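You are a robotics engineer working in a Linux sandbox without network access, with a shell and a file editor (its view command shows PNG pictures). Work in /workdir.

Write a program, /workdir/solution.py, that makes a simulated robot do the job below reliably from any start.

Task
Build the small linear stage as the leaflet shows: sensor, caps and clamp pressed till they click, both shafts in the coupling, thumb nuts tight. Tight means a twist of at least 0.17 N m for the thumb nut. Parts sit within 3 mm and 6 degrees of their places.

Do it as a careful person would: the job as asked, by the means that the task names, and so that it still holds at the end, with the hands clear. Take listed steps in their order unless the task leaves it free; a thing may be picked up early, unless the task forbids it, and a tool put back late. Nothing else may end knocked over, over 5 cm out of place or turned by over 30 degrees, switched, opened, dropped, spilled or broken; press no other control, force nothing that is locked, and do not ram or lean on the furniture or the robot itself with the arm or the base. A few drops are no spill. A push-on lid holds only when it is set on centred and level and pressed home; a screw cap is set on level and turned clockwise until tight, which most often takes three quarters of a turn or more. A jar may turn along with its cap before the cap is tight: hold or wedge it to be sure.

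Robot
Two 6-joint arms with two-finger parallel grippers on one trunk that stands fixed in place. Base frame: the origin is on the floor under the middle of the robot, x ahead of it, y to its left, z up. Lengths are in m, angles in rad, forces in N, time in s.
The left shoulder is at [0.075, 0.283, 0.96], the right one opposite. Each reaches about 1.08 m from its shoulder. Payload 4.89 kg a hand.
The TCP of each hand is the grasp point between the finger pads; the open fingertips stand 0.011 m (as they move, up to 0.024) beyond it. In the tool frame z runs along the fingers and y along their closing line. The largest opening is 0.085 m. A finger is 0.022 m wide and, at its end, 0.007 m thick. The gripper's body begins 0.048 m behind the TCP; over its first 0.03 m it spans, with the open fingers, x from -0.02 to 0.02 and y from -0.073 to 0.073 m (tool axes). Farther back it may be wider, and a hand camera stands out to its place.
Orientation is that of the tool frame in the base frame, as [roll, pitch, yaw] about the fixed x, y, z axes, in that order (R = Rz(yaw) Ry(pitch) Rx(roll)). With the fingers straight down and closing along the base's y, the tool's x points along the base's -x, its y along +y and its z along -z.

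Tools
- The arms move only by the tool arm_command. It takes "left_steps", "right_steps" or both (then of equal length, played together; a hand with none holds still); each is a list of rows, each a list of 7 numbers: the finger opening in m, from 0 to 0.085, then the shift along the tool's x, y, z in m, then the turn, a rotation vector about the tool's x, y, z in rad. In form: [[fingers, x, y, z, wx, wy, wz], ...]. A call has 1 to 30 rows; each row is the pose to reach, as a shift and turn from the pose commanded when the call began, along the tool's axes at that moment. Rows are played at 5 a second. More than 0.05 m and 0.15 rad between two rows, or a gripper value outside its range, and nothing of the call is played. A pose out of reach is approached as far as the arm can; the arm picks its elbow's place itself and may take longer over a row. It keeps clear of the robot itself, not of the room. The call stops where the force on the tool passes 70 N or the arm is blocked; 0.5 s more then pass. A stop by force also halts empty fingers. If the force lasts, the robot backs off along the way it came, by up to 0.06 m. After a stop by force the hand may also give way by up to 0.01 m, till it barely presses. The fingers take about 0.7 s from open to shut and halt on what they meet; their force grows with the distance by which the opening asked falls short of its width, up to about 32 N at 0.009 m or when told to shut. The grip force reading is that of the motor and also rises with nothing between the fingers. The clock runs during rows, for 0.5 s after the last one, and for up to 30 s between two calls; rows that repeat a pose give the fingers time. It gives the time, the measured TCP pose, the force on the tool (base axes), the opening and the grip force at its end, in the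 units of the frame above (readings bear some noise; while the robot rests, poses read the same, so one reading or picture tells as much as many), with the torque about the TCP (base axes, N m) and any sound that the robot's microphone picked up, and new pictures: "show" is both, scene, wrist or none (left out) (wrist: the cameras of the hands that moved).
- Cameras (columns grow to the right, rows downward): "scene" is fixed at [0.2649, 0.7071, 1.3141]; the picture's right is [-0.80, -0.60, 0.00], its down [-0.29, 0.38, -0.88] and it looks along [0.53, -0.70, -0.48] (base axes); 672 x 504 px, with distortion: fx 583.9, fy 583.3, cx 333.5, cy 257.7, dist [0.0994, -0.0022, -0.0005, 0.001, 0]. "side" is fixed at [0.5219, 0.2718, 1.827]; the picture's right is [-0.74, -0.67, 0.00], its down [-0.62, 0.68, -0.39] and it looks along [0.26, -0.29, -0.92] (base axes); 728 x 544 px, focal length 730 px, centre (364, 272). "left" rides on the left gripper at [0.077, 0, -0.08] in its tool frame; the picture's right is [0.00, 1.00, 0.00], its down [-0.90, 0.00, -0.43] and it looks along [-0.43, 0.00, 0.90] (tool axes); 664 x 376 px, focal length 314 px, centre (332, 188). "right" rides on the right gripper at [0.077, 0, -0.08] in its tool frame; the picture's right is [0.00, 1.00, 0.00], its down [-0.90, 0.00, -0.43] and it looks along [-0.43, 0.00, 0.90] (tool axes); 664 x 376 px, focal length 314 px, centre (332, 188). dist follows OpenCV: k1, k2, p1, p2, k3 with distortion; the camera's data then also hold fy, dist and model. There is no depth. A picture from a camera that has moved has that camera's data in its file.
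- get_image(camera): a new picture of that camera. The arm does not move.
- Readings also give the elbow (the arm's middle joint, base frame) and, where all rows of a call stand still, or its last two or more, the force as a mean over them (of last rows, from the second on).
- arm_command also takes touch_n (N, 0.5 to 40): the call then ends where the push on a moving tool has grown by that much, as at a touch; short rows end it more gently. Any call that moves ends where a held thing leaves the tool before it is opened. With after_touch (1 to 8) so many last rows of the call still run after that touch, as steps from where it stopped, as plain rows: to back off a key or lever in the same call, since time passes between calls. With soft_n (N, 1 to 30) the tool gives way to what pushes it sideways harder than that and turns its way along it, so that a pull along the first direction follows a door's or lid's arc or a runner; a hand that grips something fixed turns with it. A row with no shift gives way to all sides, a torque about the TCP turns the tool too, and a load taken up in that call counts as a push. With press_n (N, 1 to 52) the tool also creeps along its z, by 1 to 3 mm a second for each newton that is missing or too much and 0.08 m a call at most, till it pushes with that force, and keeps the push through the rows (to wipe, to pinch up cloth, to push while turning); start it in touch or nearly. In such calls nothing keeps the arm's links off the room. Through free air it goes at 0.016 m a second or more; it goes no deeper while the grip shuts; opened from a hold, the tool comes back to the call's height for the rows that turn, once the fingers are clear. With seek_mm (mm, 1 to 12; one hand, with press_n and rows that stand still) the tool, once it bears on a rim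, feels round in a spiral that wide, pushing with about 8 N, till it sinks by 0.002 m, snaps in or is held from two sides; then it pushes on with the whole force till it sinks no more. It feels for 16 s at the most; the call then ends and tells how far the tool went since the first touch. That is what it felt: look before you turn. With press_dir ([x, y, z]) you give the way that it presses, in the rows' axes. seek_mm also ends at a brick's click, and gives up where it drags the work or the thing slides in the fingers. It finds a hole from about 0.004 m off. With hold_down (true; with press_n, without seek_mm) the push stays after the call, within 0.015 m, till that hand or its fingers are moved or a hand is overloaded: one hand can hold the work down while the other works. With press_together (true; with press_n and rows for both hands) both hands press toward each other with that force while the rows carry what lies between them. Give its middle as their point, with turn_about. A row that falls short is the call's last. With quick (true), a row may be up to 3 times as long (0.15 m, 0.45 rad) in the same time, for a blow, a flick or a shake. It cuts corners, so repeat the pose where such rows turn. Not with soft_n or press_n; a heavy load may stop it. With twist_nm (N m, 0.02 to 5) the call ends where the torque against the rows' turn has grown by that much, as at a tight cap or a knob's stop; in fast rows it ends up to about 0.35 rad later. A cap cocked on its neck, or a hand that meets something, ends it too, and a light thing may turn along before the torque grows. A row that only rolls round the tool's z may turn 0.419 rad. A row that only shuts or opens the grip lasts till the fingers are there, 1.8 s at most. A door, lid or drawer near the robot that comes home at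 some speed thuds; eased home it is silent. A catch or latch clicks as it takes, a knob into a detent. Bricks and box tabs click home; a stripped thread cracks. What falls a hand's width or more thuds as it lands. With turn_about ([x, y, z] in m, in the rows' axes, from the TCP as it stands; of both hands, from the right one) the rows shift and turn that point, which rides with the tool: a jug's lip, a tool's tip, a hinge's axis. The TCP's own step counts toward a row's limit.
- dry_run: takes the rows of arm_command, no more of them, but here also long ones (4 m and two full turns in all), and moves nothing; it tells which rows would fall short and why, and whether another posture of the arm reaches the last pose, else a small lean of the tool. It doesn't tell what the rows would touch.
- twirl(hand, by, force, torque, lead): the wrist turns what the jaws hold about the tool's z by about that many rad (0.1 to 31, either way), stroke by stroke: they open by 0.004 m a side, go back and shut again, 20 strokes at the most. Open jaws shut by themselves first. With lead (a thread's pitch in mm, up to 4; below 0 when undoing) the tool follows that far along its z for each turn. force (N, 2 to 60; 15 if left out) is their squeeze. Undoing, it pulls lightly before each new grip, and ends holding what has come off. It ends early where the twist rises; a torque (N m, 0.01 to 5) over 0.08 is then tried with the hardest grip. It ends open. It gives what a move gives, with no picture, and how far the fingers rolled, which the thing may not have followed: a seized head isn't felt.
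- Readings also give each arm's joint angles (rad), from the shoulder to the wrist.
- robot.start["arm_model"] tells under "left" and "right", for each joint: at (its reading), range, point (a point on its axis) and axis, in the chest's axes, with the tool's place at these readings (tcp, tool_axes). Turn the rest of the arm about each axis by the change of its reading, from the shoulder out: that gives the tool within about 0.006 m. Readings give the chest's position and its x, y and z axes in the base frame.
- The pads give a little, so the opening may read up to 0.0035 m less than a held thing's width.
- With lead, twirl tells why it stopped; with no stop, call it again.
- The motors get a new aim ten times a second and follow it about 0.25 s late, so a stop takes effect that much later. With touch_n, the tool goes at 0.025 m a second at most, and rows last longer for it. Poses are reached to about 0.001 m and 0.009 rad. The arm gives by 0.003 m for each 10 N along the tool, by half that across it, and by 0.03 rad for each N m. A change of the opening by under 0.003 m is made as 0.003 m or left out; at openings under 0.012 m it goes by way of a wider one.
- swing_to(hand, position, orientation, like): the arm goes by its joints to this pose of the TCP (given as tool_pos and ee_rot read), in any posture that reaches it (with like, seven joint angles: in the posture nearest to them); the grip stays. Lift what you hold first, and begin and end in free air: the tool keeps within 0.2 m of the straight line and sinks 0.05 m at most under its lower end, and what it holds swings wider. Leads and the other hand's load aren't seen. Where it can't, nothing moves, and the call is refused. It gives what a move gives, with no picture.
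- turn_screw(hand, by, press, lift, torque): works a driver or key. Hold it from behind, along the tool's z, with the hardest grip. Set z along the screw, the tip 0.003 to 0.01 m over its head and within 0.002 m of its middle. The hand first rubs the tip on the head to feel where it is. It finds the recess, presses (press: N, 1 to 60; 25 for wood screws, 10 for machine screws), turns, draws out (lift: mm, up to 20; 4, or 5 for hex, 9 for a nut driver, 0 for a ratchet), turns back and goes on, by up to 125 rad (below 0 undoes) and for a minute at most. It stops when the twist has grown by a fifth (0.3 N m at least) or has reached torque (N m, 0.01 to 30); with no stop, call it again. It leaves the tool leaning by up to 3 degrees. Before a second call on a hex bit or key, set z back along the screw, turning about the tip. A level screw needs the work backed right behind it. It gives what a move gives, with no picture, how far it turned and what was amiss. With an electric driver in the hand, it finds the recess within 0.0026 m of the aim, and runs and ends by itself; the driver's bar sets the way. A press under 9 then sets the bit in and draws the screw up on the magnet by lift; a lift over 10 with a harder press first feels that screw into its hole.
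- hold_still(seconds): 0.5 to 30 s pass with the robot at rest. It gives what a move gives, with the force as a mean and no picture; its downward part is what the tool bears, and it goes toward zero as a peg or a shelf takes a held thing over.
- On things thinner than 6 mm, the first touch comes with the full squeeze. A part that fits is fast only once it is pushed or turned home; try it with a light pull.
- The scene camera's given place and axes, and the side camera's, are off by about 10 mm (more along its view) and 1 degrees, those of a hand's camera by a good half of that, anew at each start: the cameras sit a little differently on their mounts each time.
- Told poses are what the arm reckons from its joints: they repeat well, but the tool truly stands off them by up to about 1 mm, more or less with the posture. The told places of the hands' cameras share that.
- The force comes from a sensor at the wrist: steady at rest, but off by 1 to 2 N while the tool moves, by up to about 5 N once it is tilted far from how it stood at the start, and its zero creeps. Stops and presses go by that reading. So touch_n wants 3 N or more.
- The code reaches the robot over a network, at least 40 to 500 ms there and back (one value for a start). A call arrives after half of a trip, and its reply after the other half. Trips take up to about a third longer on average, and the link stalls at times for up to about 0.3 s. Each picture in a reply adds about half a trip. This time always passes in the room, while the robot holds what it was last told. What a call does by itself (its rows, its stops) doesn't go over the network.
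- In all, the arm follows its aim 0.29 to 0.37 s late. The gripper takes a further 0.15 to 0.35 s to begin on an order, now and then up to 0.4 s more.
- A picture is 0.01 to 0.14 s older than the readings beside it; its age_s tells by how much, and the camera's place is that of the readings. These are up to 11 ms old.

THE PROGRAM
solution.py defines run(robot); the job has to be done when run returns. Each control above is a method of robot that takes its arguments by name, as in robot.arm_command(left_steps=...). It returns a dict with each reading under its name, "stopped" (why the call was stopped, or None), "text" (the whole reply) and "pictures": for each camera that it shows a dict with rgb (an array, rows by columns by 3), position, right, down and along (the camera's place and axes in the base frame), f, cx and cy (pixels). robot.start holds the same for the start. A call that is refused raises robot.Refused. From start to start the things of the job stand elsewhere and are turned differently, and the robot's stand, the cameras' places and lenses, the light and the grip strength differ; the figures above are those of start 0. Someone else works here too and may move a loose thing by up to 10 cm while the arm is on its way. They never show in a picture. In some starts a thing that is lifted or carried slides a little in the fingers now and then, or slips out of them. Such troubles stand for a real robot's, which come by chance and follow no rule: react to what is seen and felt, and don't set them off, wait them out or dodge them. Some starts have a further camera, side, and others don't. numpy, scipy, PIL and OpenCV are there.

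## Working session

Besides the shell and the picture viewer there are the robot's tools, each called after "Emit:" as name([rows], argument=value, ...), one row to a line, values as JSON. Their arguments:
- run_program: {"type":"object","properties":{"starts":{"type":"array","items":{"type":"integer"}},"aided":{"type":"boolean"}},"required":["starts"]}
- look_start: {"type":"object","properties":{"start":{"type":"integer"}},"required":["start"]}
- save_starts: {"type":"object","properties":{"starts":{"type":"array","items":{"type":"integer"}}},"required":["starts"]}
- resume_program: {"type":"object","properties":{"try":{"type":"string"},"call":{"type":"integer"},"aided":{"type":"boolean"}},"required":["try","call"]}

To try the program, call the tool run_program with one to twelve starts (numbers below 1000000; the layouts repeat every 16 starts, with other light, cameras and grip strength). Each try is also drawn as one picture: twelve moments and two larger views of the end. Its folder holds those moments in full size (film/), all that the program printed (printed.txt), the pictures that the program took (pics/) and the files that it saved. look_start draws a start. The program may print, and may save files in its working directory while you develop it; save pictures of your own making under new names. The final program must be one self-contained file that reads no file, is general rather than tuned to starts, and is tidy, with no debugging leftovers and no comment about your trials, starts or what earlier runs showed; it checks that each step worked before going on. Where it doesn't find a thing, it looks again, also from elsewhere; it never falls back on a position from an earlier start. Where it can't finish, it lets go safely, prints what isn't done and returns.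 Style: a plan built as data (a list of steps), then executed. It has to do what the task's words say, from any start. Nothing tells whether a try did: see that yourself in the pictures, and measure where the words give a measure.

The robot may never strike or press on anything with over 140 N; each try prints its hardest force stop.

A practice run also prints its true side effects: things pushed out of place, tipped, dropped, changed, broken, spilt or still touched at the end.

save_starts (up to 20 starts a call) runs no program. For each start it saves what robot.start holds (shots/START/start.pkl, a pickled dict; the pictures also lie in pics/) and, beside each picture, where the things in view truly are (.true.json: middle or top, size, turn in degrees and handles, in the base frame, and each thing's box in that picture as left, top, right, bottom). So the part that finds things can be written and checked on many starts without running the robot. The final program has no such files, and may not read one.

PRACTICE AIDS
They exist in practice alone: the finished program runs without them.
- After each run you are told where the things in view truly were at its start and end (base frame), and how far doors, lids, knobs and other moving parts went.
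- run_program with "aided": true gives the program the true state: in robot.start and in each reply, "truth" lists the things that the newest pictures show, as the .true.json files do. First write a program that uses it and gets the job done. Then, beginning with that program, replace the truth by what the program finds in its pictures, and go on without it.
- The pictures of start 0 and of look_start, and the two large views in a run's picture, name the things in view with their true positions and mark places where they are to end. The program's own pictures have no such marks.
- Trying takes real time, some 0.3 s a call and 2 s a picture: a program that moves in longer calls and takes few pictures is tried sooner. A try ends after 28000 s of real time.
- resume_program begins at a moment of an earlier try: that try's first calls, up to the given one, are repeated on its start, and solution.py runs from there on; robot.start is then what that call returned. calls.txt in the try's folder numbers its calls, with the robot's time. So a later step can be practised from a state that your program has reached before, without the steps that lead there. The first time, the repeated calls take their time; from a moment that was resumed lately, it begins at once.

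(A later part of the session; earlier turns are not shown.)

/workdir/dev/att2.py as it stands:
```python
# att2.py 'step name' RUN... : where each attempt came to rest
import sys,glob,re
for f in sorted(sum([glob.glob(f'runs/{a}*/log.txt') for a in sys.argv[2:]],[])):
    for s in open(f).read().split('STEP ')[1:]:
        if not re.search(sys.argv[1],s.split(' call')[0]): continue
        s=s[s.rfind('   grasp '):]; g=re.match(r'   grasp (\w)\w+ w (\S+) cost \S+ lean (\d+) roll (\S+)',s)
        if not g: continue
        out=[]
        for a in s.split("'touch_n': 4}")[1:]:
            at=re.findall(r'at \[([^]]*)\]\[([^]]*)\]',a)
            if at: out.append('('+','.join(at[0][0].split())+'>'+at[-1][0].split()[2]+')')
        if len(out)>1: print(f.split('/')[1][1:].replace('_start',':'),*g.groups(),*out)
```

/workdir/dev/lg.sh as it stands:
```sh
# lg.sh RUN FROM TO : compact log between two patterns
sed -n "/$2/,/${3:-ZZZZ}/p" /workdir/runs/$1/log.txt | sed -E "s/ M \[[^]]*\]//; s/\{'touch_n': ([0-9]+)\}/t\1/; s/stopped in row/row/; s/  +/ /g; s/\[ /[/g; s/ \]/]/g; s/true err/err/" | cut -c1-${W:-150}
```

```bash
cd /workdir && W=170 sh dev/lg.sh 019_start100 'STEP click_in first cap' 'STEP click_in second' | grep -v 'bed True' | head -34; head -1 runs/019_start100/log.txt; echo; W=150 sh dev/lg.sh 019_start107 'survey' 'STEP set_on' | grep -v '# .*touch $' | head -60; python3 dev/att2.py . 019 | cut -c1-200
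```

```text
STEP click_in first cap call 87 t 224.9 cpu 68
 spot cap True [1092.9 -404.5 746.9][-0. -0. 89.9] pics [27, 28, 29] | err [-0.1 1.5 -1.1] tilt 0 on bed [357.6 267.7 8.]
 inspect cap True [1092.9 -404.5 746.9][-0. -0. 89.9] pic 29 | err [-0.1 1.5 -1.1] tilt 0 on bed [357.6 267.7 8.]
 DRAG cap [1092.9 -404.5 746.9][-0. -0. 89.9]
TROUBLE no hand gets at the cap score 0.05 pic 29 call 93
 spot cap True [1093.2 -404.3 746.6][-0. -0. 89.8] pics [31, 32, 33] | err [0.2 1.7 -1.4] tilt 0 on bed [357.6 267.7 8.]
 inspect cap True [1093.2 -404.3 746.6][-0. -0. 89.8] pic 33 | err [0.2 1.7 -1.4] tilt 0 on bed [357.6 267.7 8.]
 DRAG cap [1093.2 -404.3 746.6][-0. -0. 89.8]
TROUBLE no hand gets at the cap score 0.07 pic 33 call 101
 spot cap True [1093.1 -404.1 746.9][-0. -0. 89.9] pics [35, 36, 37] | err [0.1 1.9 -1.1] tilt 0 on bed [357.6 267.7 8.]
 inspect cap True [1093.1 -404.1 746.9][-0. -0. 89.9] pic 37 | err [0.1 1.9 -1.1] tilt 0 on bed [357.6 267.7 8.]
 DRAG cap [1093.1 -404.1 746.9][-0. -0. 89.9]
TROUBLE no hand gets at the cap score 0.06 pic 37 call 109
 spot cap True [1093. -404.5 747.][0. -0. 89.9] pics [39, 40, 41] | err [-0. 1.5 -1.] tilt 0 on bed [357.6 267.7 8.]
 inspect cap True [1093. -404.5 747.][0. -0. 89.9] pic 41 | err [-0. 1.5 -1.] tilt 0 on bed [357.6 267.7 8.]
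 DRAG cap [1093. -404.5 747.][0. -0. 89.9]
TROUBLE no hand gets at the cap score 0.07 pic 41 call 117
 spot cap True [1092.4 -404.4 747.3][0. -0. 90.] pics [43, 44, 45] | err [-0.6 1.6 -0.7] tilt 0 on bed [357.6 267.7 8.]
 inspect cap True [1092.4 -404.4 747.3][0. -0. 90.] pic 45 | err [-0.6 1.6 -0.7] tilt 0 on bed [357.6 267.7 8.]
 grasp right w 0.016 cost 2.77 lean 45 roll -146 spare 30 stop [818.2 -327.3 763.2] 45
 load pic 47 score 0.04 d [0. 0. -0.] [-0. -0. 0.] w 0.0161 | err [0.6 4.1 2.2] tilt 5 on bed [285.7 -14. 35.]
 # 137 r t4 F [-2.0, -2.4, 0.6] w 0.0161 row 7 touch 
 at [283. -11.7 12.8][-0. 0.1 28.1]
 # 138 r t8 F [-1.7, -2.9, 0.4] w 0.0161 row 5 touch 
 at [282.9 -11.7 12.3][-0.1 -0. 28.1]
 # 139 r t12 F [-2.3, -2.2, 1.8] w 0.0161 row 8 touch 
 at [282.3 -11.4 10.1][0.1 -0.1 28.3]
 spot cap True [808.9 -342.5 747.7][-0. -0. 149.8] pics [48, 49, 50] | err [-0.1 0.5 -0.3] tilt 0 on bed [284.7 -13.9 8.]
 inspect cap True [808.9 -342.5 747.7][-0. -0. 149.8] pic 50 | err [-0.1 0.5 -0.3] tilt 0 on bed [284.7 -13.9 8.]
 grasp right w 0.016 cost 0.0 lean 0 roll 64 spare 175 stop False
 load pic 52 score 0.82 d [0.9 0.2 1.1] [-0. 0.6 -0.1] w 0.0161 | err [-1.7 1.5 0.9] tilt 0 on bed [-37. 0.3 105.]
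 load pic 53 score 0.8 d [1. 0.2 1.1] [-0. 0.5 -0.2] w 0.0161 | err [-1.6 0.5 0.7] tilt 0 on bed [-38. 1.3 69.]
 # 159 r t4 F [-0.1, 0.4, 1.1] w 0.0161 row 5 touch 
 at [-37.4 -0.4 69.5][0.1 -0.2 0.1]
survey [ 4.6 -6.3  3.2][-0.4 -0.2  0.9] [-3.2 -0.1 -8.5][-0.2 -0.3 -0.1] missing [] bed [814.5 -58.  739.1][ -0.1   0.  -88.1]

survey [0. 0.5 -4.8][-0.3 -0.4 -0.2] [-4.8 0.7 4.7][-0.1 0.2 -0.4] missing [] bed [846. -92.6 739.9][-0.3 -0.1 -89.9]
STEP click_in sensor call 18 t 29.2 cpu 49
 inspect sensor True [957.3 -209.4 756.5][0. 0.1 135.4] pic 9 | err [-1.7 0.6 1.5] tilt 0 on bed [119. 113. 15.]
 grasp right w 0.014 cost 0.0 lean 15 roll 43 spare 59 stop False
 load pic 11 score 0.85 d [0. -0.1 0.1] [-0. -0.3 -0.] w 0.0141 | err [-0.7 0.7 1.] tilt 0 on bed [124. -26. 114.]
 bed True 0.78 d [-2. -0.1 -0.5][0. 0.1 0.3] | err [-0.1 0.4 -0.6] tilt 0
 load pic 12 score 0.87 d [0.1 -0.2 0.1] [-0. -0.3 -0.] w 0.0141 | err [-1.5 0.5 1.] tilt 0 on bed [121. -25. 47.]
 bed True 0.71 d [-0.5 -0. 0.2][-0.2 -0. 0.1] | err [-0.1 0.9 -0.4] tilt 0
 at [121. -27.2 42.7][0.2 0.1 -0.1]
 at [120.9 -27.2 42.5][0.2 0.1 -0.1]
 at [120.8 -27.4 42.4][0.4 0. -0.1]
 load pic 13 score 0.88 d [0.1 -0.2 0.1] [-0. -0.3 0.] w 0.0141 | err [-1.5 0.3 1.3] tilt 0 on bed [120. -25. 47.]
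 bed True 0.67 d [-0.1 0.1 -0.3][-0.4 0. 0.2] | err [-0.1 1. -0.7] tilt 0
 load pic 14 score 0.88 d [0.2 -0.2 0.] [-0. -0.2 0.] w 0.0141 | err [-1.3 1. 1.4] tilt 0 on bed [121. -23. 47.]
 bed True 0.63 d [-0.2 -0. 0.2][-0.3 0. 0.] | err [-0.1 1.2 -0.6] tilt 0
 at [121.2 -26.6 44.1][-0. 0.2 0.1]
 at [121.1 -26.6 44.1][-0. 0.2 0.1]
 at [121. -26.8 44.1][-0. 0.2 0.1]
 load pic 15 score 0.87 d [0.2 -0.2 0.] [-0. -0.2 -0.] w 0.0141 | err [-1.4 0.6 0.6] tilt 1 on bed [121. -23. 47.]
 bed True 0.63 d [0.3 -0.2 0.3][-0.2 0. -0.] | err [-0.3 0.9 -0.3] tilt 0
 load pic 16 score 0.87 d [0.1 -0.2 0.1] [-0. -0.3 0.] w 0.0141 | err [-0.9 0.5 0.6] tilt 1 on bed [121. -25. 47.]
 bed True 0.62 d [-0.1 -0.3 -0.1][-0.2 0. 0.] | err [-0.6 1. -0.3] tilt 0
 at [121.2 -27.8 42.4][-0.1 0.1 0.1]
 at [121.1 -28. 42.2][-0.1 0. 0.]
 at [121. -27.4 42.5][0.1 -0. 0.1]
 load pic 17 score 0.88 d [0.1 -0.2 0.1] [-0. -0.3 0.] w 0.0141 | err [-0.6 0.8 1.4] tilt 1 on bed [121. -26. 47.]
 bed True 0.62 d [-0.2 0.2 0.4][-0.1 0. 0.1] | err [-1.4 1.2 0.] tilt 0
 at [121. -26.9 43.6][0.2 -0.2 -0.1]
 at [120.9 -26.9 43.6][-0.1 0.1 -0.1]
 at [120.9 -27. 43.6][0.2 -0. -0.1]
 load pic 18 score 0.88 d [0.2 -0.2 0.] [-0. -0.3 -0.] w 0.0141 | err [-0.7 -0. 1.1] tilt 1 on bed [120. -23. 47.]
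 bed True 0.59 d [0.2 0.4 -0.2][-0.1 0. -0.] | err [-1. 1. -0.2] tilt 0
 load pic 19 score 0.88 d [0.2 -0.2 0.] [-0. -0.2 -0.] w 0.0141 | err [-0.9 0.8 1.1] tilt 1 on bed [121. -23. 47.]
 bed True 0.59 d [0. -0.2 0.][-0.1 0. 0.] | err [-1.3 1. -0.2] tilt 0
 load pic 20 score 0.87 d [0.2 -0.2 0.] [-0. -0.2 -0.] w 0.0141 | err [-1.3 0.4 1.3] tilt 2 on bed [120. -23. 47.]
 bed True 0.58 d [-0.2 0.1 0.3][-0. 0. -0.1] | err [-1.2 1.2 0.1] tilt 0
 at [119.9 -27.1 43.2][-0.3 -0. -0.]
 at [119.9 -27.3 43.][-0.3 -0. -0.]
 at [119.9 -27.5 42.7][0.1 -0.2 -0.1]
 load pic 21 score 0.87 d [0.2 -0.2 0.] [-0. -0.2 -0.] w 0.0141 | err [-0.6 -0.2 1.4] tilt 1 on bed [119. -25. 47.]
 bed True 0.59 d [0.3 -0.1 -0.3][-0.1 -0. 0.1] | err [-1.3 0.9 -0.1] tilt 0
 at [122.4 -27.4 43.1][0.1 -0.2 -0.2]
 at [122.4 -27.5 43.1][0.1 -0.2 -0.2]
 at [122.2 -27.7 42.9][0.1 -0.2 -0.2]
 load pic 22 score 0.88 d [0.2 -0.2 0.] [-0. -0.2 0.] w 0.0141 | err [-1.1 0.2 1.1] tilt 1 on bed [122. -25. 47.]
 bed True 0.59 d [-0.1 -0.2 -0.1][-0. -0. 0.] | err [-1.5 1. -0.2] tilt 0
 load pic 23 score 0.87 d [0.2 -0.2 0.] [-0. -0.2 0.] w 0.0141 | err [-0.9 0.9 1.] tilt 1 on bed [120. -24. 47.]
 bed True 0.58 d [-0.1 0.1 -0.1][-0. -0. -0.] | err [-1.5 1.1 -0.3] tilt 0
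 at [119.8 -26.5 44.][-0.1 0.1 0.2]
 at [119.8 -26.6 44.][-0.1 0.1 0.2]
 at [120. -26.1 44.][-0.1 -0. 0.2]
 load pic 24 score 0.87 d [0.2 -0.2 0.] [-0. -0.2 -0.] w 0.0141 | err [-1.6 -0.1 0.7] tilt 2 on bed [119. -23. 47.]
 bed True 0.59 d [0. 0. 0.3][0. 0. -0.1] | err [-1.4 1.1 -0.] tilt 0
 load pic 25 score 0.87 d [0.1 -0.2 0.1] [-0. -0.3 -0.] w 0.0141 | err [-1.1 0.8 1.5] tilt 2 on bed [122. -25. 47.]
 bed True 0.6 d [0. 0.2 0.2][-0. 0. 0.] | err [-1.2 1. 0.2] tilt 0
 at [121.6 -28.1 42.][-0.2 0. 0.2]
 at [121.5 -28.3 41.7][-0.2 0. 0.2]
 at [121.5 -28.4 41.6][-0.2 0. 0.2]
 load pic 26 score 0.86 d [0.1 -0.2 0.1] [-0. -0.3 -0.] w 0.0141 | err [-1.4 0.2 1.2] tilt 2 on bed [121. -25. 47.]
 bed True 0.59 d [-0.2 -0.1 -0.2][0. 0. 0.] | err [-1.3 1.2 -0.] tilt 0
19:100 r 0.014 0 -16 (121.1,-27.2,42.3>42.2) (120.9,-26.,43.3>43.) (121.,-27.5,41.9>36.3)
19:100 r 0.016 0 64 (-37.4,-0.4,69.5>69.4) (-37.,0.5,69.1>69.1) (-36.8,-1.2,67.6>60.3)
19:100 r 0.022 0 6 (36.7,-20.4,83.4>83.4) (36.8,-19.6,82.6>83.1)
19:100 r 0.022 0 1 (73.1,20.2,83.>83.) (73.2,20.2,82.9>83.1)
19:101 l 0.022 0 -5 (37.,-19.9,82.1>82.1) (36.9,-20.,81.7>82.2)
19:101 l 0.022 0 0 (73.3,19.8,82.7>82.7) (73.4,19.6,82.4>82.8)
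19:102 r 0.014 0 -90 (121.1,-26.8,42.6>42.2) (120.7,-25.8,43.2>43.) (121.3,-27.7,37.2>36.)
19:102 r 0.022 0 0 (36.7,-20.,82.3>82.3) (36.5,-20.,81.8>82.2)
19:102 r 0.022 0 -4 (73.,20.8,82.7>82.7) (72.7,21.1,82.4>82.9)
19:103 r 0.014 0 -74 (121.1,-26.7,42.9>42.5) (121.4,-26.2,43.3>42.9) (120.9,-27.2,42.>35.7)
19:103 r 0.022 0 -5 (36.6,-19.5,82.8>82.8) (36.4,-20.2,82.3>82.7)
19:103 r 0.022 0 7 (73.,20.,82.9>82.9) (73.4,20.3,82.3>82.6)
19:104 r 0.022 0 -6 (36.9,-20.,83.1>83.1) (36.6,-19.9,82.4>82.8)
19:104 r 0.022 0 -2 (72.3,20.5,82.7>82.7) (72.3,20.6,82.5>82.9)
19:105 r 0.022 0 0 (37.5,-20.3,83.5>83.5) (37.,-19.6,83.>83.5)
19:105 r 0.022 0 4 (72.4,20.6,83.2>83.2) (72.5,20.2,82.8>83.2)
19:106 r 0.022 0 4 (37.5,-19.5,82.8>82.8) (36.9,-19.3,82.6>82.9)
19:106 r 0.022 0 -5 (72.9,20.,82.7>82.7) (73.,20.3,82.3>82.8)
19:107 r 0.014 15 43 (121.,-27.2,42.7>42.4) (121.2,-26.6,44.1>44.1) (121.2,-27.8,42.4>42.5) (121.,-26.9,43.6>43.6) (119.9,-27.1,43.2>42.7) (122.4,-27.4,43.1>42.9) (119.8,-26.5,44.>44.) (121.6,-28.1,42
19:107 r 0.016 0 -9 (-37.1,0.4,68.3>68.3) (-37.3,0.5,68.4>68.4) (-37.1,-1.1,60.5>59.4)
19:107 r 0.022 0 7 (36.9,-19.7,82.9>82.9) (36.6,-20.,82.2>82.6)
19:107 r 0.022 0 -7 (73.5,20.2,83.2>83.2) (73.2,20.3,83.1>83.5)
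19:108 r 0.022 0 -1 (37.,-19.9,83.1>83.1) (37.,-20.,82.4>82.9)
19:108 r 0.022 0 2 (73.1,20.5,83.1>83.1) (73.4,20.5,82.6>83.1)
19:109 r 0.022 0 -6 (36.7,-19.9,82.3>82.3) (36.4,-20.3,81.7>82.2)
19:109 r 0.022 0 3 (72.5,20.3,82.2>82.2) (72.4,20.4,82.1>82.5)
19:110 r 0.014 0 12 (120.6,-26.8,41.9>41.8) (121.,-26.3,42.3>41.8) (121.4,-27.5,41.6>35.3)
19:110 r 0.022 0 7 (36.7,-19.8,82.2>82.2) (36.5,-20.,82.>82.4)
19:110 r 0.022 0 -1 (73.3,20.8,82.2>82.2) (73.2,20.5,81.9>82.2)
19:111 r 0.022 0 -1 (36.6,-19.8,82.1>82.1) (36.7,-19.4,81.9>82.3)
19:111 r 0.022 0 0 (73.,20.8,81.9>81.9) (73.5,19.9,81.6>82.)
```

```bash
cd /workdir && wc -l dev/src/*.py && cat dev/mk.sh && cat dev/src/00_head.py dev/src/17_kinds.py
```

```text
   90 dev/src/00_head.py
  142 dev/src/10_solids.py
  103 dev/src/15_models.py
  121 dev/src/17_kinds.py
  117 dev/src/20_view.py
  296 dev/src/25_fit.py
  157 dev/src/30_arm.py
  203 dev/src/40_cell.py
  263 dev/src/50_grasp.py
  353 dev/src/60_steps.py
 1845 total
cd /workdir; cat dev/src/*.py dev/trace.py $1 > solution.py; python3 -c "compile(open('solution.py').read(),'s','exec')"
"""Builds the small linear stage of the leaflet with two arms and their hand cameras.

Every part is modelled as a few convex prisms. The models are fitted to the edges in the hand
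cameras' pictures: on the table, in the fingers and, as a check, in place on the bed. PLAN, at the
end of the file, lists the leaflet's steps; run() carries them out.

Shapes are drawn in mm; everything else is in m, rad, N and s. Poses are 4 x 4 matrices.
"""
from contextlib import suppress
from copy import copy
from dataclasses import dataclass, replace
from functools import cached_property, lru_cache
from itertools import islice, product
from operator import itemgetter
from typing import NamedTuple

import cv2
import numpy as np
from scipy.ndimage import gaussian_filter
from scipy.spatial.transform import Rotation

MM = 0.001
DEG = np.pi / 180
QUARTER = 90 * DEG
TABLE_Z = 0.74
X, Y, Z = np.eye(3)
first_of = itemgetter(0)


class Trouble(Exception):
    """Something did not go as it should; the step may be tried again."""


# ---------------------------------------------------------------- poses

def pose(place=(0, 0, 0), turn=(0, 0, 0)):
    """The pose with this place and this rotation vector."""
    out = np.eye(4)
    out[:3, :3] = cv2.Rodrigues(np.array(turn, float))[0]
    out[:3, 3] = place
    return out


def inverse(frame):
    out = np.eye(4)
    out[:3, :3] = frame[:3, :3].T
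    out[:3, 3] = -frame[:3, 3] @ frame[:3, :3]
    return out


def carry(frame, points):
    """Points of a frame in that frame's parent."""
    return np.asarray(points) @ frame[:3, :3].T + frame[:3, 3]


def shifted(frame, shift):
    """A pose moved along its parent's axes."""
    out = frame.copy()
    out[:3, 3] += shift
    return out


def turn_of(frame):
    return Rotation.from_matrix(frame[:3, :3]).as_rotvec()


def nudged(place, change):
    """A pose shifted, and turned about its own origin, in its parent's axes."""
    return pose(place[:3, 3] + change[:3], change[3:]) @ shifted(place, -place[:3, 3])


def gap(a, b):
    """The distance and the angle between two poses."""
    cosine = (np.sum(a[:3, :3] * b[:3, :3]) - 1) / 2
    return np.linalg.norm(a[:3, 3] - b[:3, 3]), np.arccos(np.clip(cosine, -1, 1))


DOWN = pose(turn=np.pi * Y)
SIDEWAYS = [carry(pose(turn=angle * DEG * Z), -X) for angle in sorted(range(-150, 181, 30), key=abs)]


def downward(place, yaw=0.0, lean=(0.0, 0.0, 0.0)):
    """A tool pose with the fingers down. At yaw 0 the camera looks away from the robot."""
    return pose(place, yaw * Z) @ pose(turn=lean) @ DOWN


def unit(vectors):
    return vectors / (np.linalg.norm(vectors, axis=-1, keepdims=True) + 1e-12)


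# ---------------------------------------------------------------- kinds of things

SPARE_OPENING = 12 * MM
UPRIGHT = (0, 0, 0)


def turns(axis, count):
    return [pose(turn=2 * np.pi * k / count * axis) for k in range(count)]


@dataclass(eq=False)
class Grasp:
    """The tool's pose in a part's frame, the part's width there, and whether it can be fitted when held so.

    Where the pads are askew to the part's faces, the part takes up more than its width, by slack.
    """
    tool: np.ndarray
    width: float
    fits: bool
    cost: float
    slack: float = 0.0

    @property
    def opening(self):
        return min(self.width + self.slack + SPARE_OPENING, OPEN)

    def askew(self, cant, skew):
        """This grasp turned about the fingertips: canted about the tool's x and skewed about its z."""
        end = pose((tip(self.width) - 4 * MM) * Z)
        deeper = pose(max(self.width / 2 * abs(np.sin(cant)) - 2.5 * MM, 0) * Z)
        angle = np.hypot(cant, skew)
        return Grasp(self.tool @ end @ pose(turn=(cant, 0, skew)) @ inverse(end) @ deeper, self.width, False,
                     self.cost + 5 * angle, (self.width + 0.02 * np.sin(angle)) / np.cos(angle) - self.width)


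def pinches(width, depth, yaws, x=0, y=0, z=0, fits=True, cost=0.0):
    """The grasps, at every lean, with the fingertips about depth beyond the point (x, y, z); mm and degrees."""
    point, ahead = np.array([x, y, z]) * MM, depth * MM - tip(width * MM)
    return [Grasp(downward(point, yaw * DEG, lean * DEG * Y) @ pose((ahead - less * MM) * Z), width * MM, fits,
                  cost + 0.06 * less)
            for yaw, lean, less in product(yaws, range(-180, 180, 15), (0, 1.5, 3))]


@dataclass(eq=False)
class Kind:
    """A shape, the turns that leave it the same, its grasps, and the turns that lay it on its other sides.

    floor is the height of its place on the parts rest, and plain the score that a clear view of it exceeds.
    A two-faced part looks much the same upside down, but fits only the right way up.
    """
    name: str
    shape: Shape
    symmetries: list
    grasps: list = ()
    tumbles: tuple = ()
    floor: float = 0.0
    plain: float = 0.7
    two_faced: bool = False

    @property
    def heft(self):
        """The most that it can weigh."""
        return 7e4 * np.prod(self.shape.high - self.shape.low)

    def resting(self, turn=UPRIGHT, floor=0.0):
        """The pose in which the shape, turned so, lies at the origin of a floor this high over the table."""
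        turned = pose(turn=turn)
        return shifted(turned, (TABLE_Z + floor - carry(turned, self.shape.corners)[:, 2].min()) * Z)

    def gap(self, a, b):
        """The distance and the angle between two poses of this shape."""
        return min((gap(a, b @ symmetry) for symmetry in self.symmetries), key=lambda both_gaps: both_gaps[1])


@dataclass(eq=False)
class Thing:
    """A thing with its pose, while it is loose and that is known, or with its pose on the bed once it is fitted.

    The pose of a doubted thing only tells where to begin looking for it. sound is the last one that its catch made.
    """
    kind: Kind
    place: np.ndarray = None
    seat: np.ndarray = None
    fell: bool = False
    doubted: bool = False
    sound: str = ""

    @property
    def body(self):
        return self.kind.shape, self.place


ALONG, ACROSS = (0, 180), (90, -90)
BED_GRASPS = sum([pinches(76, 4, ALONG, x=x, z=10, cost=abs(x) / 500) for x in (-158, -64, -12, 0, 115, 136)]
                 + [pinches(16, 4, ACROSS, x=x, y=14 * s, z=34, cost=1 + abs(x) / 500) for x in BLOCKS_X for s in SIDES], [])
SCREW_GRASPS = sum([pinches(10, 8, (0,), x=41), pinches(10, 8, (180,), x=-41), pinches(22, 4, ALONG, fits=False, cost=1)]
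                   + [pinches(10, 5, ALONG, x=x, fits=False, cost=1 + abs(x) / 50) for x in (-70, -24, 24, 70)], [])
KINDS = {kind.name: kind for kind in (
    Kind("bed", BED, turns(Z, 1), BED_GRASPS, plain=0.58),
    Kind("leaflet", LEAFLET, turns(Z, 1)),
    Kind("rest", REST, turns(Z, 2)),
    Kind("carriage", CARRIAGE, turns(Z, 2), pinches(50, 8, ACROSS, z=24) + pinches(56, 8, ALONG, z=24),
         (QUARTER * X, QUARTER * Y)),
    Kind("motor", MOTOR, turns(X, 4), pinches(42, 10, ALONG, x=-20) + pinches(42, -1, ALONG, fits=False, cost=0.5),
         (-QUARTER * Y,)),
    Kind("plate", PLATE, turns(Z, 2), pinches(58, 3.5, ALONG) + pinches(58, -1, ALONG, fits=False, cost=0.3),
         (QUARTER * Y, 2 * QUARTER * Y), floor=16 * MM, two_faced=True),
    Kind("screw", SCREW, turns(X, 4), SCREW_GRASPS, plain=0.5),
    Kind("clamp", CLAMP, turns(Z, 2), pinches(16, 5, ACROSS) + pinches(60, 0, ALONG, fits=False, cost=0.3),
         (QUARTER * Y, QUARTER * X, 2 * QUARTER * Y), two_faced=True),
    Kind("cap", CAP, turns(Z, 2), pinches(16, 5, ACROSS) + pinches(42, 0, ALONG, fits=False, cost=0.3),
         (QUARTER * Y, QUARTER * X, 2 * QUARTER * Y), two_faced=True),
    Kind("coupling", COUPLING, [a @ b for a in turns(X, 24) for b in turns(Z, 2)],
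         pinches(21, 4.5, ALONG) + pinches(30, 4.5, ACROSS, fits=False), (QUARTER * Y,), floor=5.5 * MM, plain=0.58),
    Kind("nut", NUT, turns(Z, 24), pinches(22, 6, (0,), z=3) + pinches(22, 5, (0,), z=-1, fits=False, cost=0.3),
         (QUARTER * Y, 2 * QUARTER * Y)),
    Kind("sensor", SENSOR, turns(Z, 2), pinches(14, 6, ACROSS, z=7) + pinches(12, 6, ALONG, z=7)
         + pinches(14, 1, ACROSS, fits=False, cost=0.3) + pinches(12, 1, ALONG, fits=False, cost=0.3),
         (QUARTER * X, QUARTER * Y, 2 * QUARTER * X), two_faced=True))}
```

```bash
cd /workdir && cat dev/src/60_steps.py
```

```text
# ---------------------------------------------------------------- fitting the parts

TRIES = 10
TWIST = 0.25
BED_SEEN_AGAIN = np.array([0.005, 0.005, 0.0005, 0.002, 0.002, 0.03])
ON_BED = np.array([0.003, 0.0005, 0.0002, 0.01, 0.02, 0.02])
ALONG_BED = np.array([0.003, 0.00003, 0.00003, 0.001, 0.001, 0.001])
FEELING = [(0, 0), (1, 0), (-1, 0), (0, 0), (0, 1), (0, -1), (1, 1), (-1, -1), (1, -1), (-1, 1), (2, 0), (-2, 0)]


@dataclass(frozen=True)
class Step:
    """What is done with which part, its seat on the bed, and how far above and before the seat it starts (mm)."""
    action: object
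    part: str
    place: tuple
    above: float = 0
    before: float = 0
    most_lean: float = 32 * DEG

    @property
    def seat(self):
        return pose(np.array(self.place) * MM)

    @property
    def offset(self):
        return np.array([-self.before, 0, self.above]) * MM


def measure_bed(cell, view):
    """Measures the bed's pose anew. Returns whether the view shows it near where it was."""
    shape, others = cell.bed.kind.shape, cell.bodies(cell.bed)
    for reach in (6, 14):
        place = fit(shape, cell.bed.place, [view], others, BED_SEEN_AGAIN, reach=reach)
        if judge(shape, place, [view], others, enough=0.08) > 0.38:
            cell.bed.place = place
            return True
    return False


def measure_seat(cell, thing, view):
    """Measures where along the bed a fitted part sits. Returns whether the view shows it sitting properly."""
    if not measure_bed(cell, view):
        cell.find(cell.bed)
        return False
    shape, bed = thing.kind.shape, cell.bed.place
    others = [(cell.stage(thing), bed), *cell.bodies(cell.bed)]
    places = [fit(shape, bed @ shifted(thing.seat, x * MM * X), [view], others, spread, bed[:3, :3])
              for x, spread in ((0, ALONG_BED), (0, ON_BED), (-4, ON_BED), (4, ON_BED))]
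    score, place = max(((judge(shape, place, [view], others), place) for place in places), key=first_of)
    seat = shifted(thing.seat, (carry(inverse(bed), place[:3, 3]) - thing.seat[:3, 3]) * X)
    if score < 0.45 or np.greater(gap(place, bed @ seat), (2.2 * MM, 5 * DEG)).any():
        return False
    cell.join(thing, seat)
    return True


def seen_in_place(cell, thing):
    """Whether a look from one side or another shows a fitted part sitting properly."""
    views = (cell.look_at(thing.kind.shape, cell.bed.place @ thing.seat, turn * DEG) for turn in (0, 60, -60))
    return any(measure_seat(cell, thing, view) for view in views)


def held_in_place(cell, hand, step):
    """Whether a look shows the load in its seat."""
    view = hand.look()
    measure_bed(cell, view)
    measure_load(cell, hand, view)
    return np.less(hand.load.kind.gap(hand.load.place, cell.bed.place @ step.seat), (3.5 * MM, 4 * DEG)).all()


def holds_fast(hand):
    """Whether the load withstands a light pull."""
    return all(hand.push(7 * MM * Z, force, step=0.5 * MM) for force in (4, 5))


def let_go(cell, hand, seat):
    """Leaves the load in this seat."""
    cell.join(hand.load, seat)
    hand.release()


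def let_go_and_check(cell, hand, step):
    """Leaves the load in its seat and makes sure by a look that it stays there."""
    thing = hand.load
    let_go(cell, hand, step.seat)
    if not (measure_seat(cell, thing, hand.look()) or seen_in_place(cell, thing)):
        cell.separate(thing)
        raise Trouble(f"the {step.part} does not sit in its place")


def seat_for(cell, hand, step):
    """The step's seat, turned the way that suits the hand's hold on the part."""
    def awkward(seat):
        tool = cell.bed.place @ seat @ inverse(hand.held)
        return 10 * lean_of(tool) + abs(hand.arm.posture(tool)[2])

    seats = sorted((step.seat @ symmetry for symmetry in hand.load.kind.symmetries), key=awkward)
    for seat in seats:
        tool = cell.bed.place @ seat @ inverse(hand.held)
        if lean_of(tool) < step.most_lean + 2 * DEG and cell.free(hand, tool, hand.opening + SPARE_OPENING, 0, hand.load):
            return seat
    raise Trouble(f"the hand cannot bring the {step.part} to its place as it holds it")


def line_up(cell, hand, step, offset):
    """Brings the load to this offset from its seat, measuring load and bed in the same pictures."""
    def goal():
        return cell.bed.place @ shifted(seat_for(cell, hand, step), offset) @ inverse(hand.held)

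    if gap(goal(), hand.aim)[0] > 5 * MM:
        cell.travel(hand, cell.raised(hand, goal()))
    for _ in range(5):
        view = hand.look()
        measure_load(cell, hand, view)
        if not measure_bed(cell, view):
            raise Trouble("the bed is no longer where it was")
        tool = goal()
        if not cell.passable(hand, [tool]):
            raise Trouble("the way down to the bed is not free")
        off = gap(tool, hand.tool)[0]
        hand.move(tool)
        if off < 2.5 * MM and gap(tool, hand.tool)[0] < MM:
            return
    raise Trouble(f"the {step.part} does not stay in line")


def end_holds(cell, step):
    """The holds with which the step's part can be fitted."""
    thing = cell.things[step.part]
    options = choices(cell, [grasp for grasp in thing.kind.grasps if grasp.fits])
    for offset in (step.offset, np.zeros(3)):
        options = list(holds(cell, thing, cell.bed.place @ shifted(step.seat, offset), options, 8, step.most_lean))
    return options


def draw_bed_nearer(cell, step):
    """Slides the bed across the table, as little as will bring the step's seat well into reach."""
    bed, shape, others = cell.bed, cell.bed.kind.shape, cell.bodies(cell.bed)
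    cell.find(bed)
    starts, origin = list(holds(cell, bed, bed.place, choices(cell, bed.kind.grasps))), bed.place
    changes = [np.array([x * MM, y * MM, 0, 0, 0, turn * DEG])
               for x, y, turn in product(range(-15, -160, -15), (0, -25, 25), (0, -8, 8, -16, 16))]
    for change in sorted(changes, key=lambda change: np.linalg.norm(change[:3]) + 0.2 * abs(change[5])):
        goal = nudged(origin, change)
        if any(touches((shape, nudged(origin, share * change)), body, share * 8 * MM)
               for share in np.linspace(1, 0.2, 5) for body in others):
            continue
        end = next(holds(cell, bed, goal, starts), None)
        bed.place = shifted(goal, 0.012 * X)
        enough, bed.place = end and end_holds(cell, step), origin
        if enough:
            take_hold(cell, bed, end._replace(tool=origin @ end.grasp.tool))
            end.hand.move(end.tool, step=3 * MM)
            end.hand.release()
            cell.find(bed)
            if end_holds(cell, step):
                return
            break
    raise Trouble(f"no hand gets at the place of the {step.part}")


def approaches(cell, step):
    """Fetches the step's part and lines it up; after each miss, draws it back and lines it up a little differently.

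    Yields the hand and the place that the part is to be pushed to. A part that has fallen into its place
    is first tried where it lies.
    """
    thing = cell.things[step.part]
    if thing.seat is not None and seen_in_place(cell, thing):
        return
    cell.separate(thing)
    if not end_holds(cell, step):
        draw_bed_nearer(cell, step)
    hand = fetch(cell, thing, end_holds(cell, step))
    if np.less(thing.kind.gap(thing.place, cell.bed.place @ step.seat), (7.5 * MM, 8 * DEG)).all():
        yield hand, cell.bed.place @ step.seat
    lift(cell, hand)
    for first, second in FEELING:
        across = (seat_for(cell, hand, step) @ inverse(hand.held))[:3, 1]
        aside = 0.9 * MM * (first * (Z if step.before else np.cross(across, Z)) + second * across)
        line_up(cell, hand, step, aside + step.offset)
        start, thing.sound = hand.aim, ""
        yield hand, cell.bed.place @ shifted(step.seat, aside)
        withdraw(hand, start[:3, 3] - hand.aim[:3, 3])
    raise Trouble(f"the {step.part} does not go into its place")


def set_on(cell, step):
    """Lets a part down onto its seat."""
    for hand, place in approaches(cell, step):
        if set_down(hand, place) and held_in_place(cell, hand, step):
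            return let_go_and_check(cell, hand, step)


def click_in(cell, step):
    """Presses a part down till it clicks; where no click is heard, a light pull tells whether it is fast.

    A two-faced part that has fallen, and goes down without becoming fast, is taken to be upside down.
    """
    thing = cell.things[step.part]
    for hand, place in approaches(cell, step):
        if set_down(hand, place) or thing.sound in CLICKS:
            for force in (26, 38):
                lower(hand, place, force)
                if thing.sound in CLICKS:
                    return let_go(cell, hand, step.seat)
            if holds_fast(hand):
                return let_go_and_check(cell, hand, step)
            withdraw(hand, 0.01 * Z)
            if thing.fell and thing.kind.two_faced and not thing.sound:
                hand.taken, hand.held = hand.taken @ DOWN, hand.held @ DOWN
                raise Trouble(f"the {step.part} does not click this way up")


def slide(hand, place, way, forces):
    """Pushes the load along a way till it is abreast of a place. Returns how far short of it the load stays."""
    all(hand.push(way * (way @ (place[:3, 3] - hand.load.place[:3, 3])), force, step=MM) for force in forces)
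    return way @ (place[:3, 3] - hand.load.place[:3, 3])


def slide_on(cell, step):
    """Lets a part down to the height of the screw and slides it along the bed onto the shaft."""
    for hand, place in approaches(cell, step):
        if slide(hand, place, -Z, (6, 12, 18)) < 1.5 * MM:
            start = hand.aim
            if slide(hand, place, cell.bed.place[:3, 0], (3, 4, 5, 5)) < 2 * MM and held_in_place(cell, hand, step):
                return let_go_and_check(cell, hand, step)
            hand.move(start, step=2 * MM)


def true_up(cell, step):
    """Slides a fitted part along the bed to its place, if it has wandered off."""
    thing = cell.things[step.part]
    for _ in range(6):
        cell.join(thing, step.seat)
        if not seen_in_place(cell, thing):
            break
        off = step.seat[0, 3] - thing.seat[0, 3]
        if abs(off) < 1.3 * MM:
            return
        cell.separate(thing)
        options = choices(cell, [grasp for grasp in thing.kind.grasps if grasp.fits])
        for hold in islice(holds(cell, thing, thing.place, options, 15), 1):
            take_hold(cell, thing, hold)
            hold.hand.push(off * cell.bed.place[:3, 0], 5, step=0.5 * MM)
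            let_go(cell, hold.hand, step.seat)
    raise Trouble(f"the {step.part} does not sit in its place")


def start_thread(cell, step):
    """Sets a thumb nut on its stud and turns it till a light pull shows that the thread has taken."""
    for hand, place in approaches(cell, step):
        if 3 * MM < lower(hand, place, 4) < 9 * MM:
            nut, angle = hand.aim @ hand.held, hand.arm.posture(hand.aim)[2] + 155 * DEG
            rows = [nut @ pose(-1.5 * MM * Z, -share * angle * Z) @ inverse(hand.held) for share in np.linspace(0, 1, 27)]
            hand.play([*rows, shifted(rows[-1], MM * Z)], twist_nm=0.1)
            seat = inverse(cell.bed.place) @ hand.load.place
            if holds_fast(hand):
                return let_go(cell, hand, seat)


def tighten(cell, step):
    """Turns a thumb nut down till it is tight."""
    thing = cell.things[step.part]
    place = cell.bed.place @ thing.seat
    for _, hand, grasp, tool in islice(holds(cell, thing, place, choices(cell, thing.kind.grasps), 15, step.most_lean), 1):
        hand.grip = grasp.opening
        cell.travel(hand, shifted(tool, 0.03 * Z))
        if hand.edge_to(tool[:3, 3], 6):
            for _ in range(6):
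                if hand.twirl(by=31, torque=TWIST, lead=1.0) < 1.3 and "torque asked" in hand.stopped:
                    cell.join(thing, step.seat)
                    hand.release()
                    if measure_seat(cell, thing, hand.look()) or seen_in_place(cell, thing):
                        return
                    raise Trouble(f"the {step.part} is not down on the plate")
        hand.release()
    raise Trouble(f"the {step.part} does not get tight")


# ---------------------------------------------------------------- the plan

def clear_hands(cell):
    """Lays down whatever is held, on a clear spot of the table."""
    for hand in cell.hands:
        if hand.load is cell.bed:
            hand.release()
        elif hand.load:
            lay_aside(cell, hand)


def see_through(cell, step):
    """Tries a step, afresh after each trouble, till it is done."""
    for tries in range(1, TRIES + 1):
        try:
            if tries > 1 or cell.bed.place is None:
                cell.find(cell.bed)
            clear_hands(cell)
            return step.action(cell, step)
        except Trouble:
            cell.things[step.part].doubted = True
            if tries == TRIES:
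                raise


def retire(cell):
    """Lets go of what is held, where it is borne, and takes the hands clear."""
    with suppress(Trouble):
        clear_hands(cell)
    for hand in cell.hands:
        with suppress(Trouble):
            if hand.load:
                hand.push((TABLE_Z - hand.aim[2, 3]) * Z, 4)
                hand.release()
            cell.travel(hand, hand.home)


PLAN = [
    Step(click_in, "sensor", (*SOCKET, 35.2), above=13),
    Step(set_on, "carriage", (55, 0, 20.7), above=12),
    Step(set_on, "screw", (55, 0, 46), above=28),
    Step(click_in, "first cap", (BLOCKS_X[0], 0, 58.5), above=13),
    Step(click_in, "second cap", (BLOCKS_X[1], 0, 58.5), above=13),
    Step(slide_on, "coupling", (-64.3, 0, 46), before=20),
    Step(slide_on, "motor", (-116, 0, 46), above=56, before=19),
    Step(true_up, "coupling", (-64.3, 0, 46)),
    Step(true_up, "motor", (-116, 0, 46)),
    Step(click_in, "clamp", (POSTS_X, 0, 75.3), above=13),
    Step(true_up, "carriage", (55, 0, 20.7)),
    Step(set_on, "plate", (55, 0, 62.7), above=21),
    Step(start_thread, "first nut", (37, -20, 77), above=11, most_lean=2 * DEG),
    Step(tighten, "first nut", (37, -20, 77), most_lean=4 * DEG),
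    Step(true_up, "plate", (55, 0, 62.7)),
    Step(start_thread, "second nut", (73, 20, 77), above=11, most_lean=2 * DEG),
    Step(tighten, "second nut", (73, 20, 77), most_lean=4 * DEG),
    Step(true_up, "plate", (55, 0, 62.7)),
    Step(true_up, "coupling", (-64.3, 0, 46)),
]


def run(robot):
    cell = Cell(robot, [step.part for step in PLAN])
    steps = list(PLAN)
    try:
        cell.survey()
        while steps:
            see_through(cell, steps[0])
            steps.pop(0)
        print("The linear stage is built.")
    except Trouble as trouble:
        print(f"Stopped: {trouble}. Not done:", ", ".join(f"{step.part} ({step.action.__name__})" for step in steps))
    retire(cell)
```

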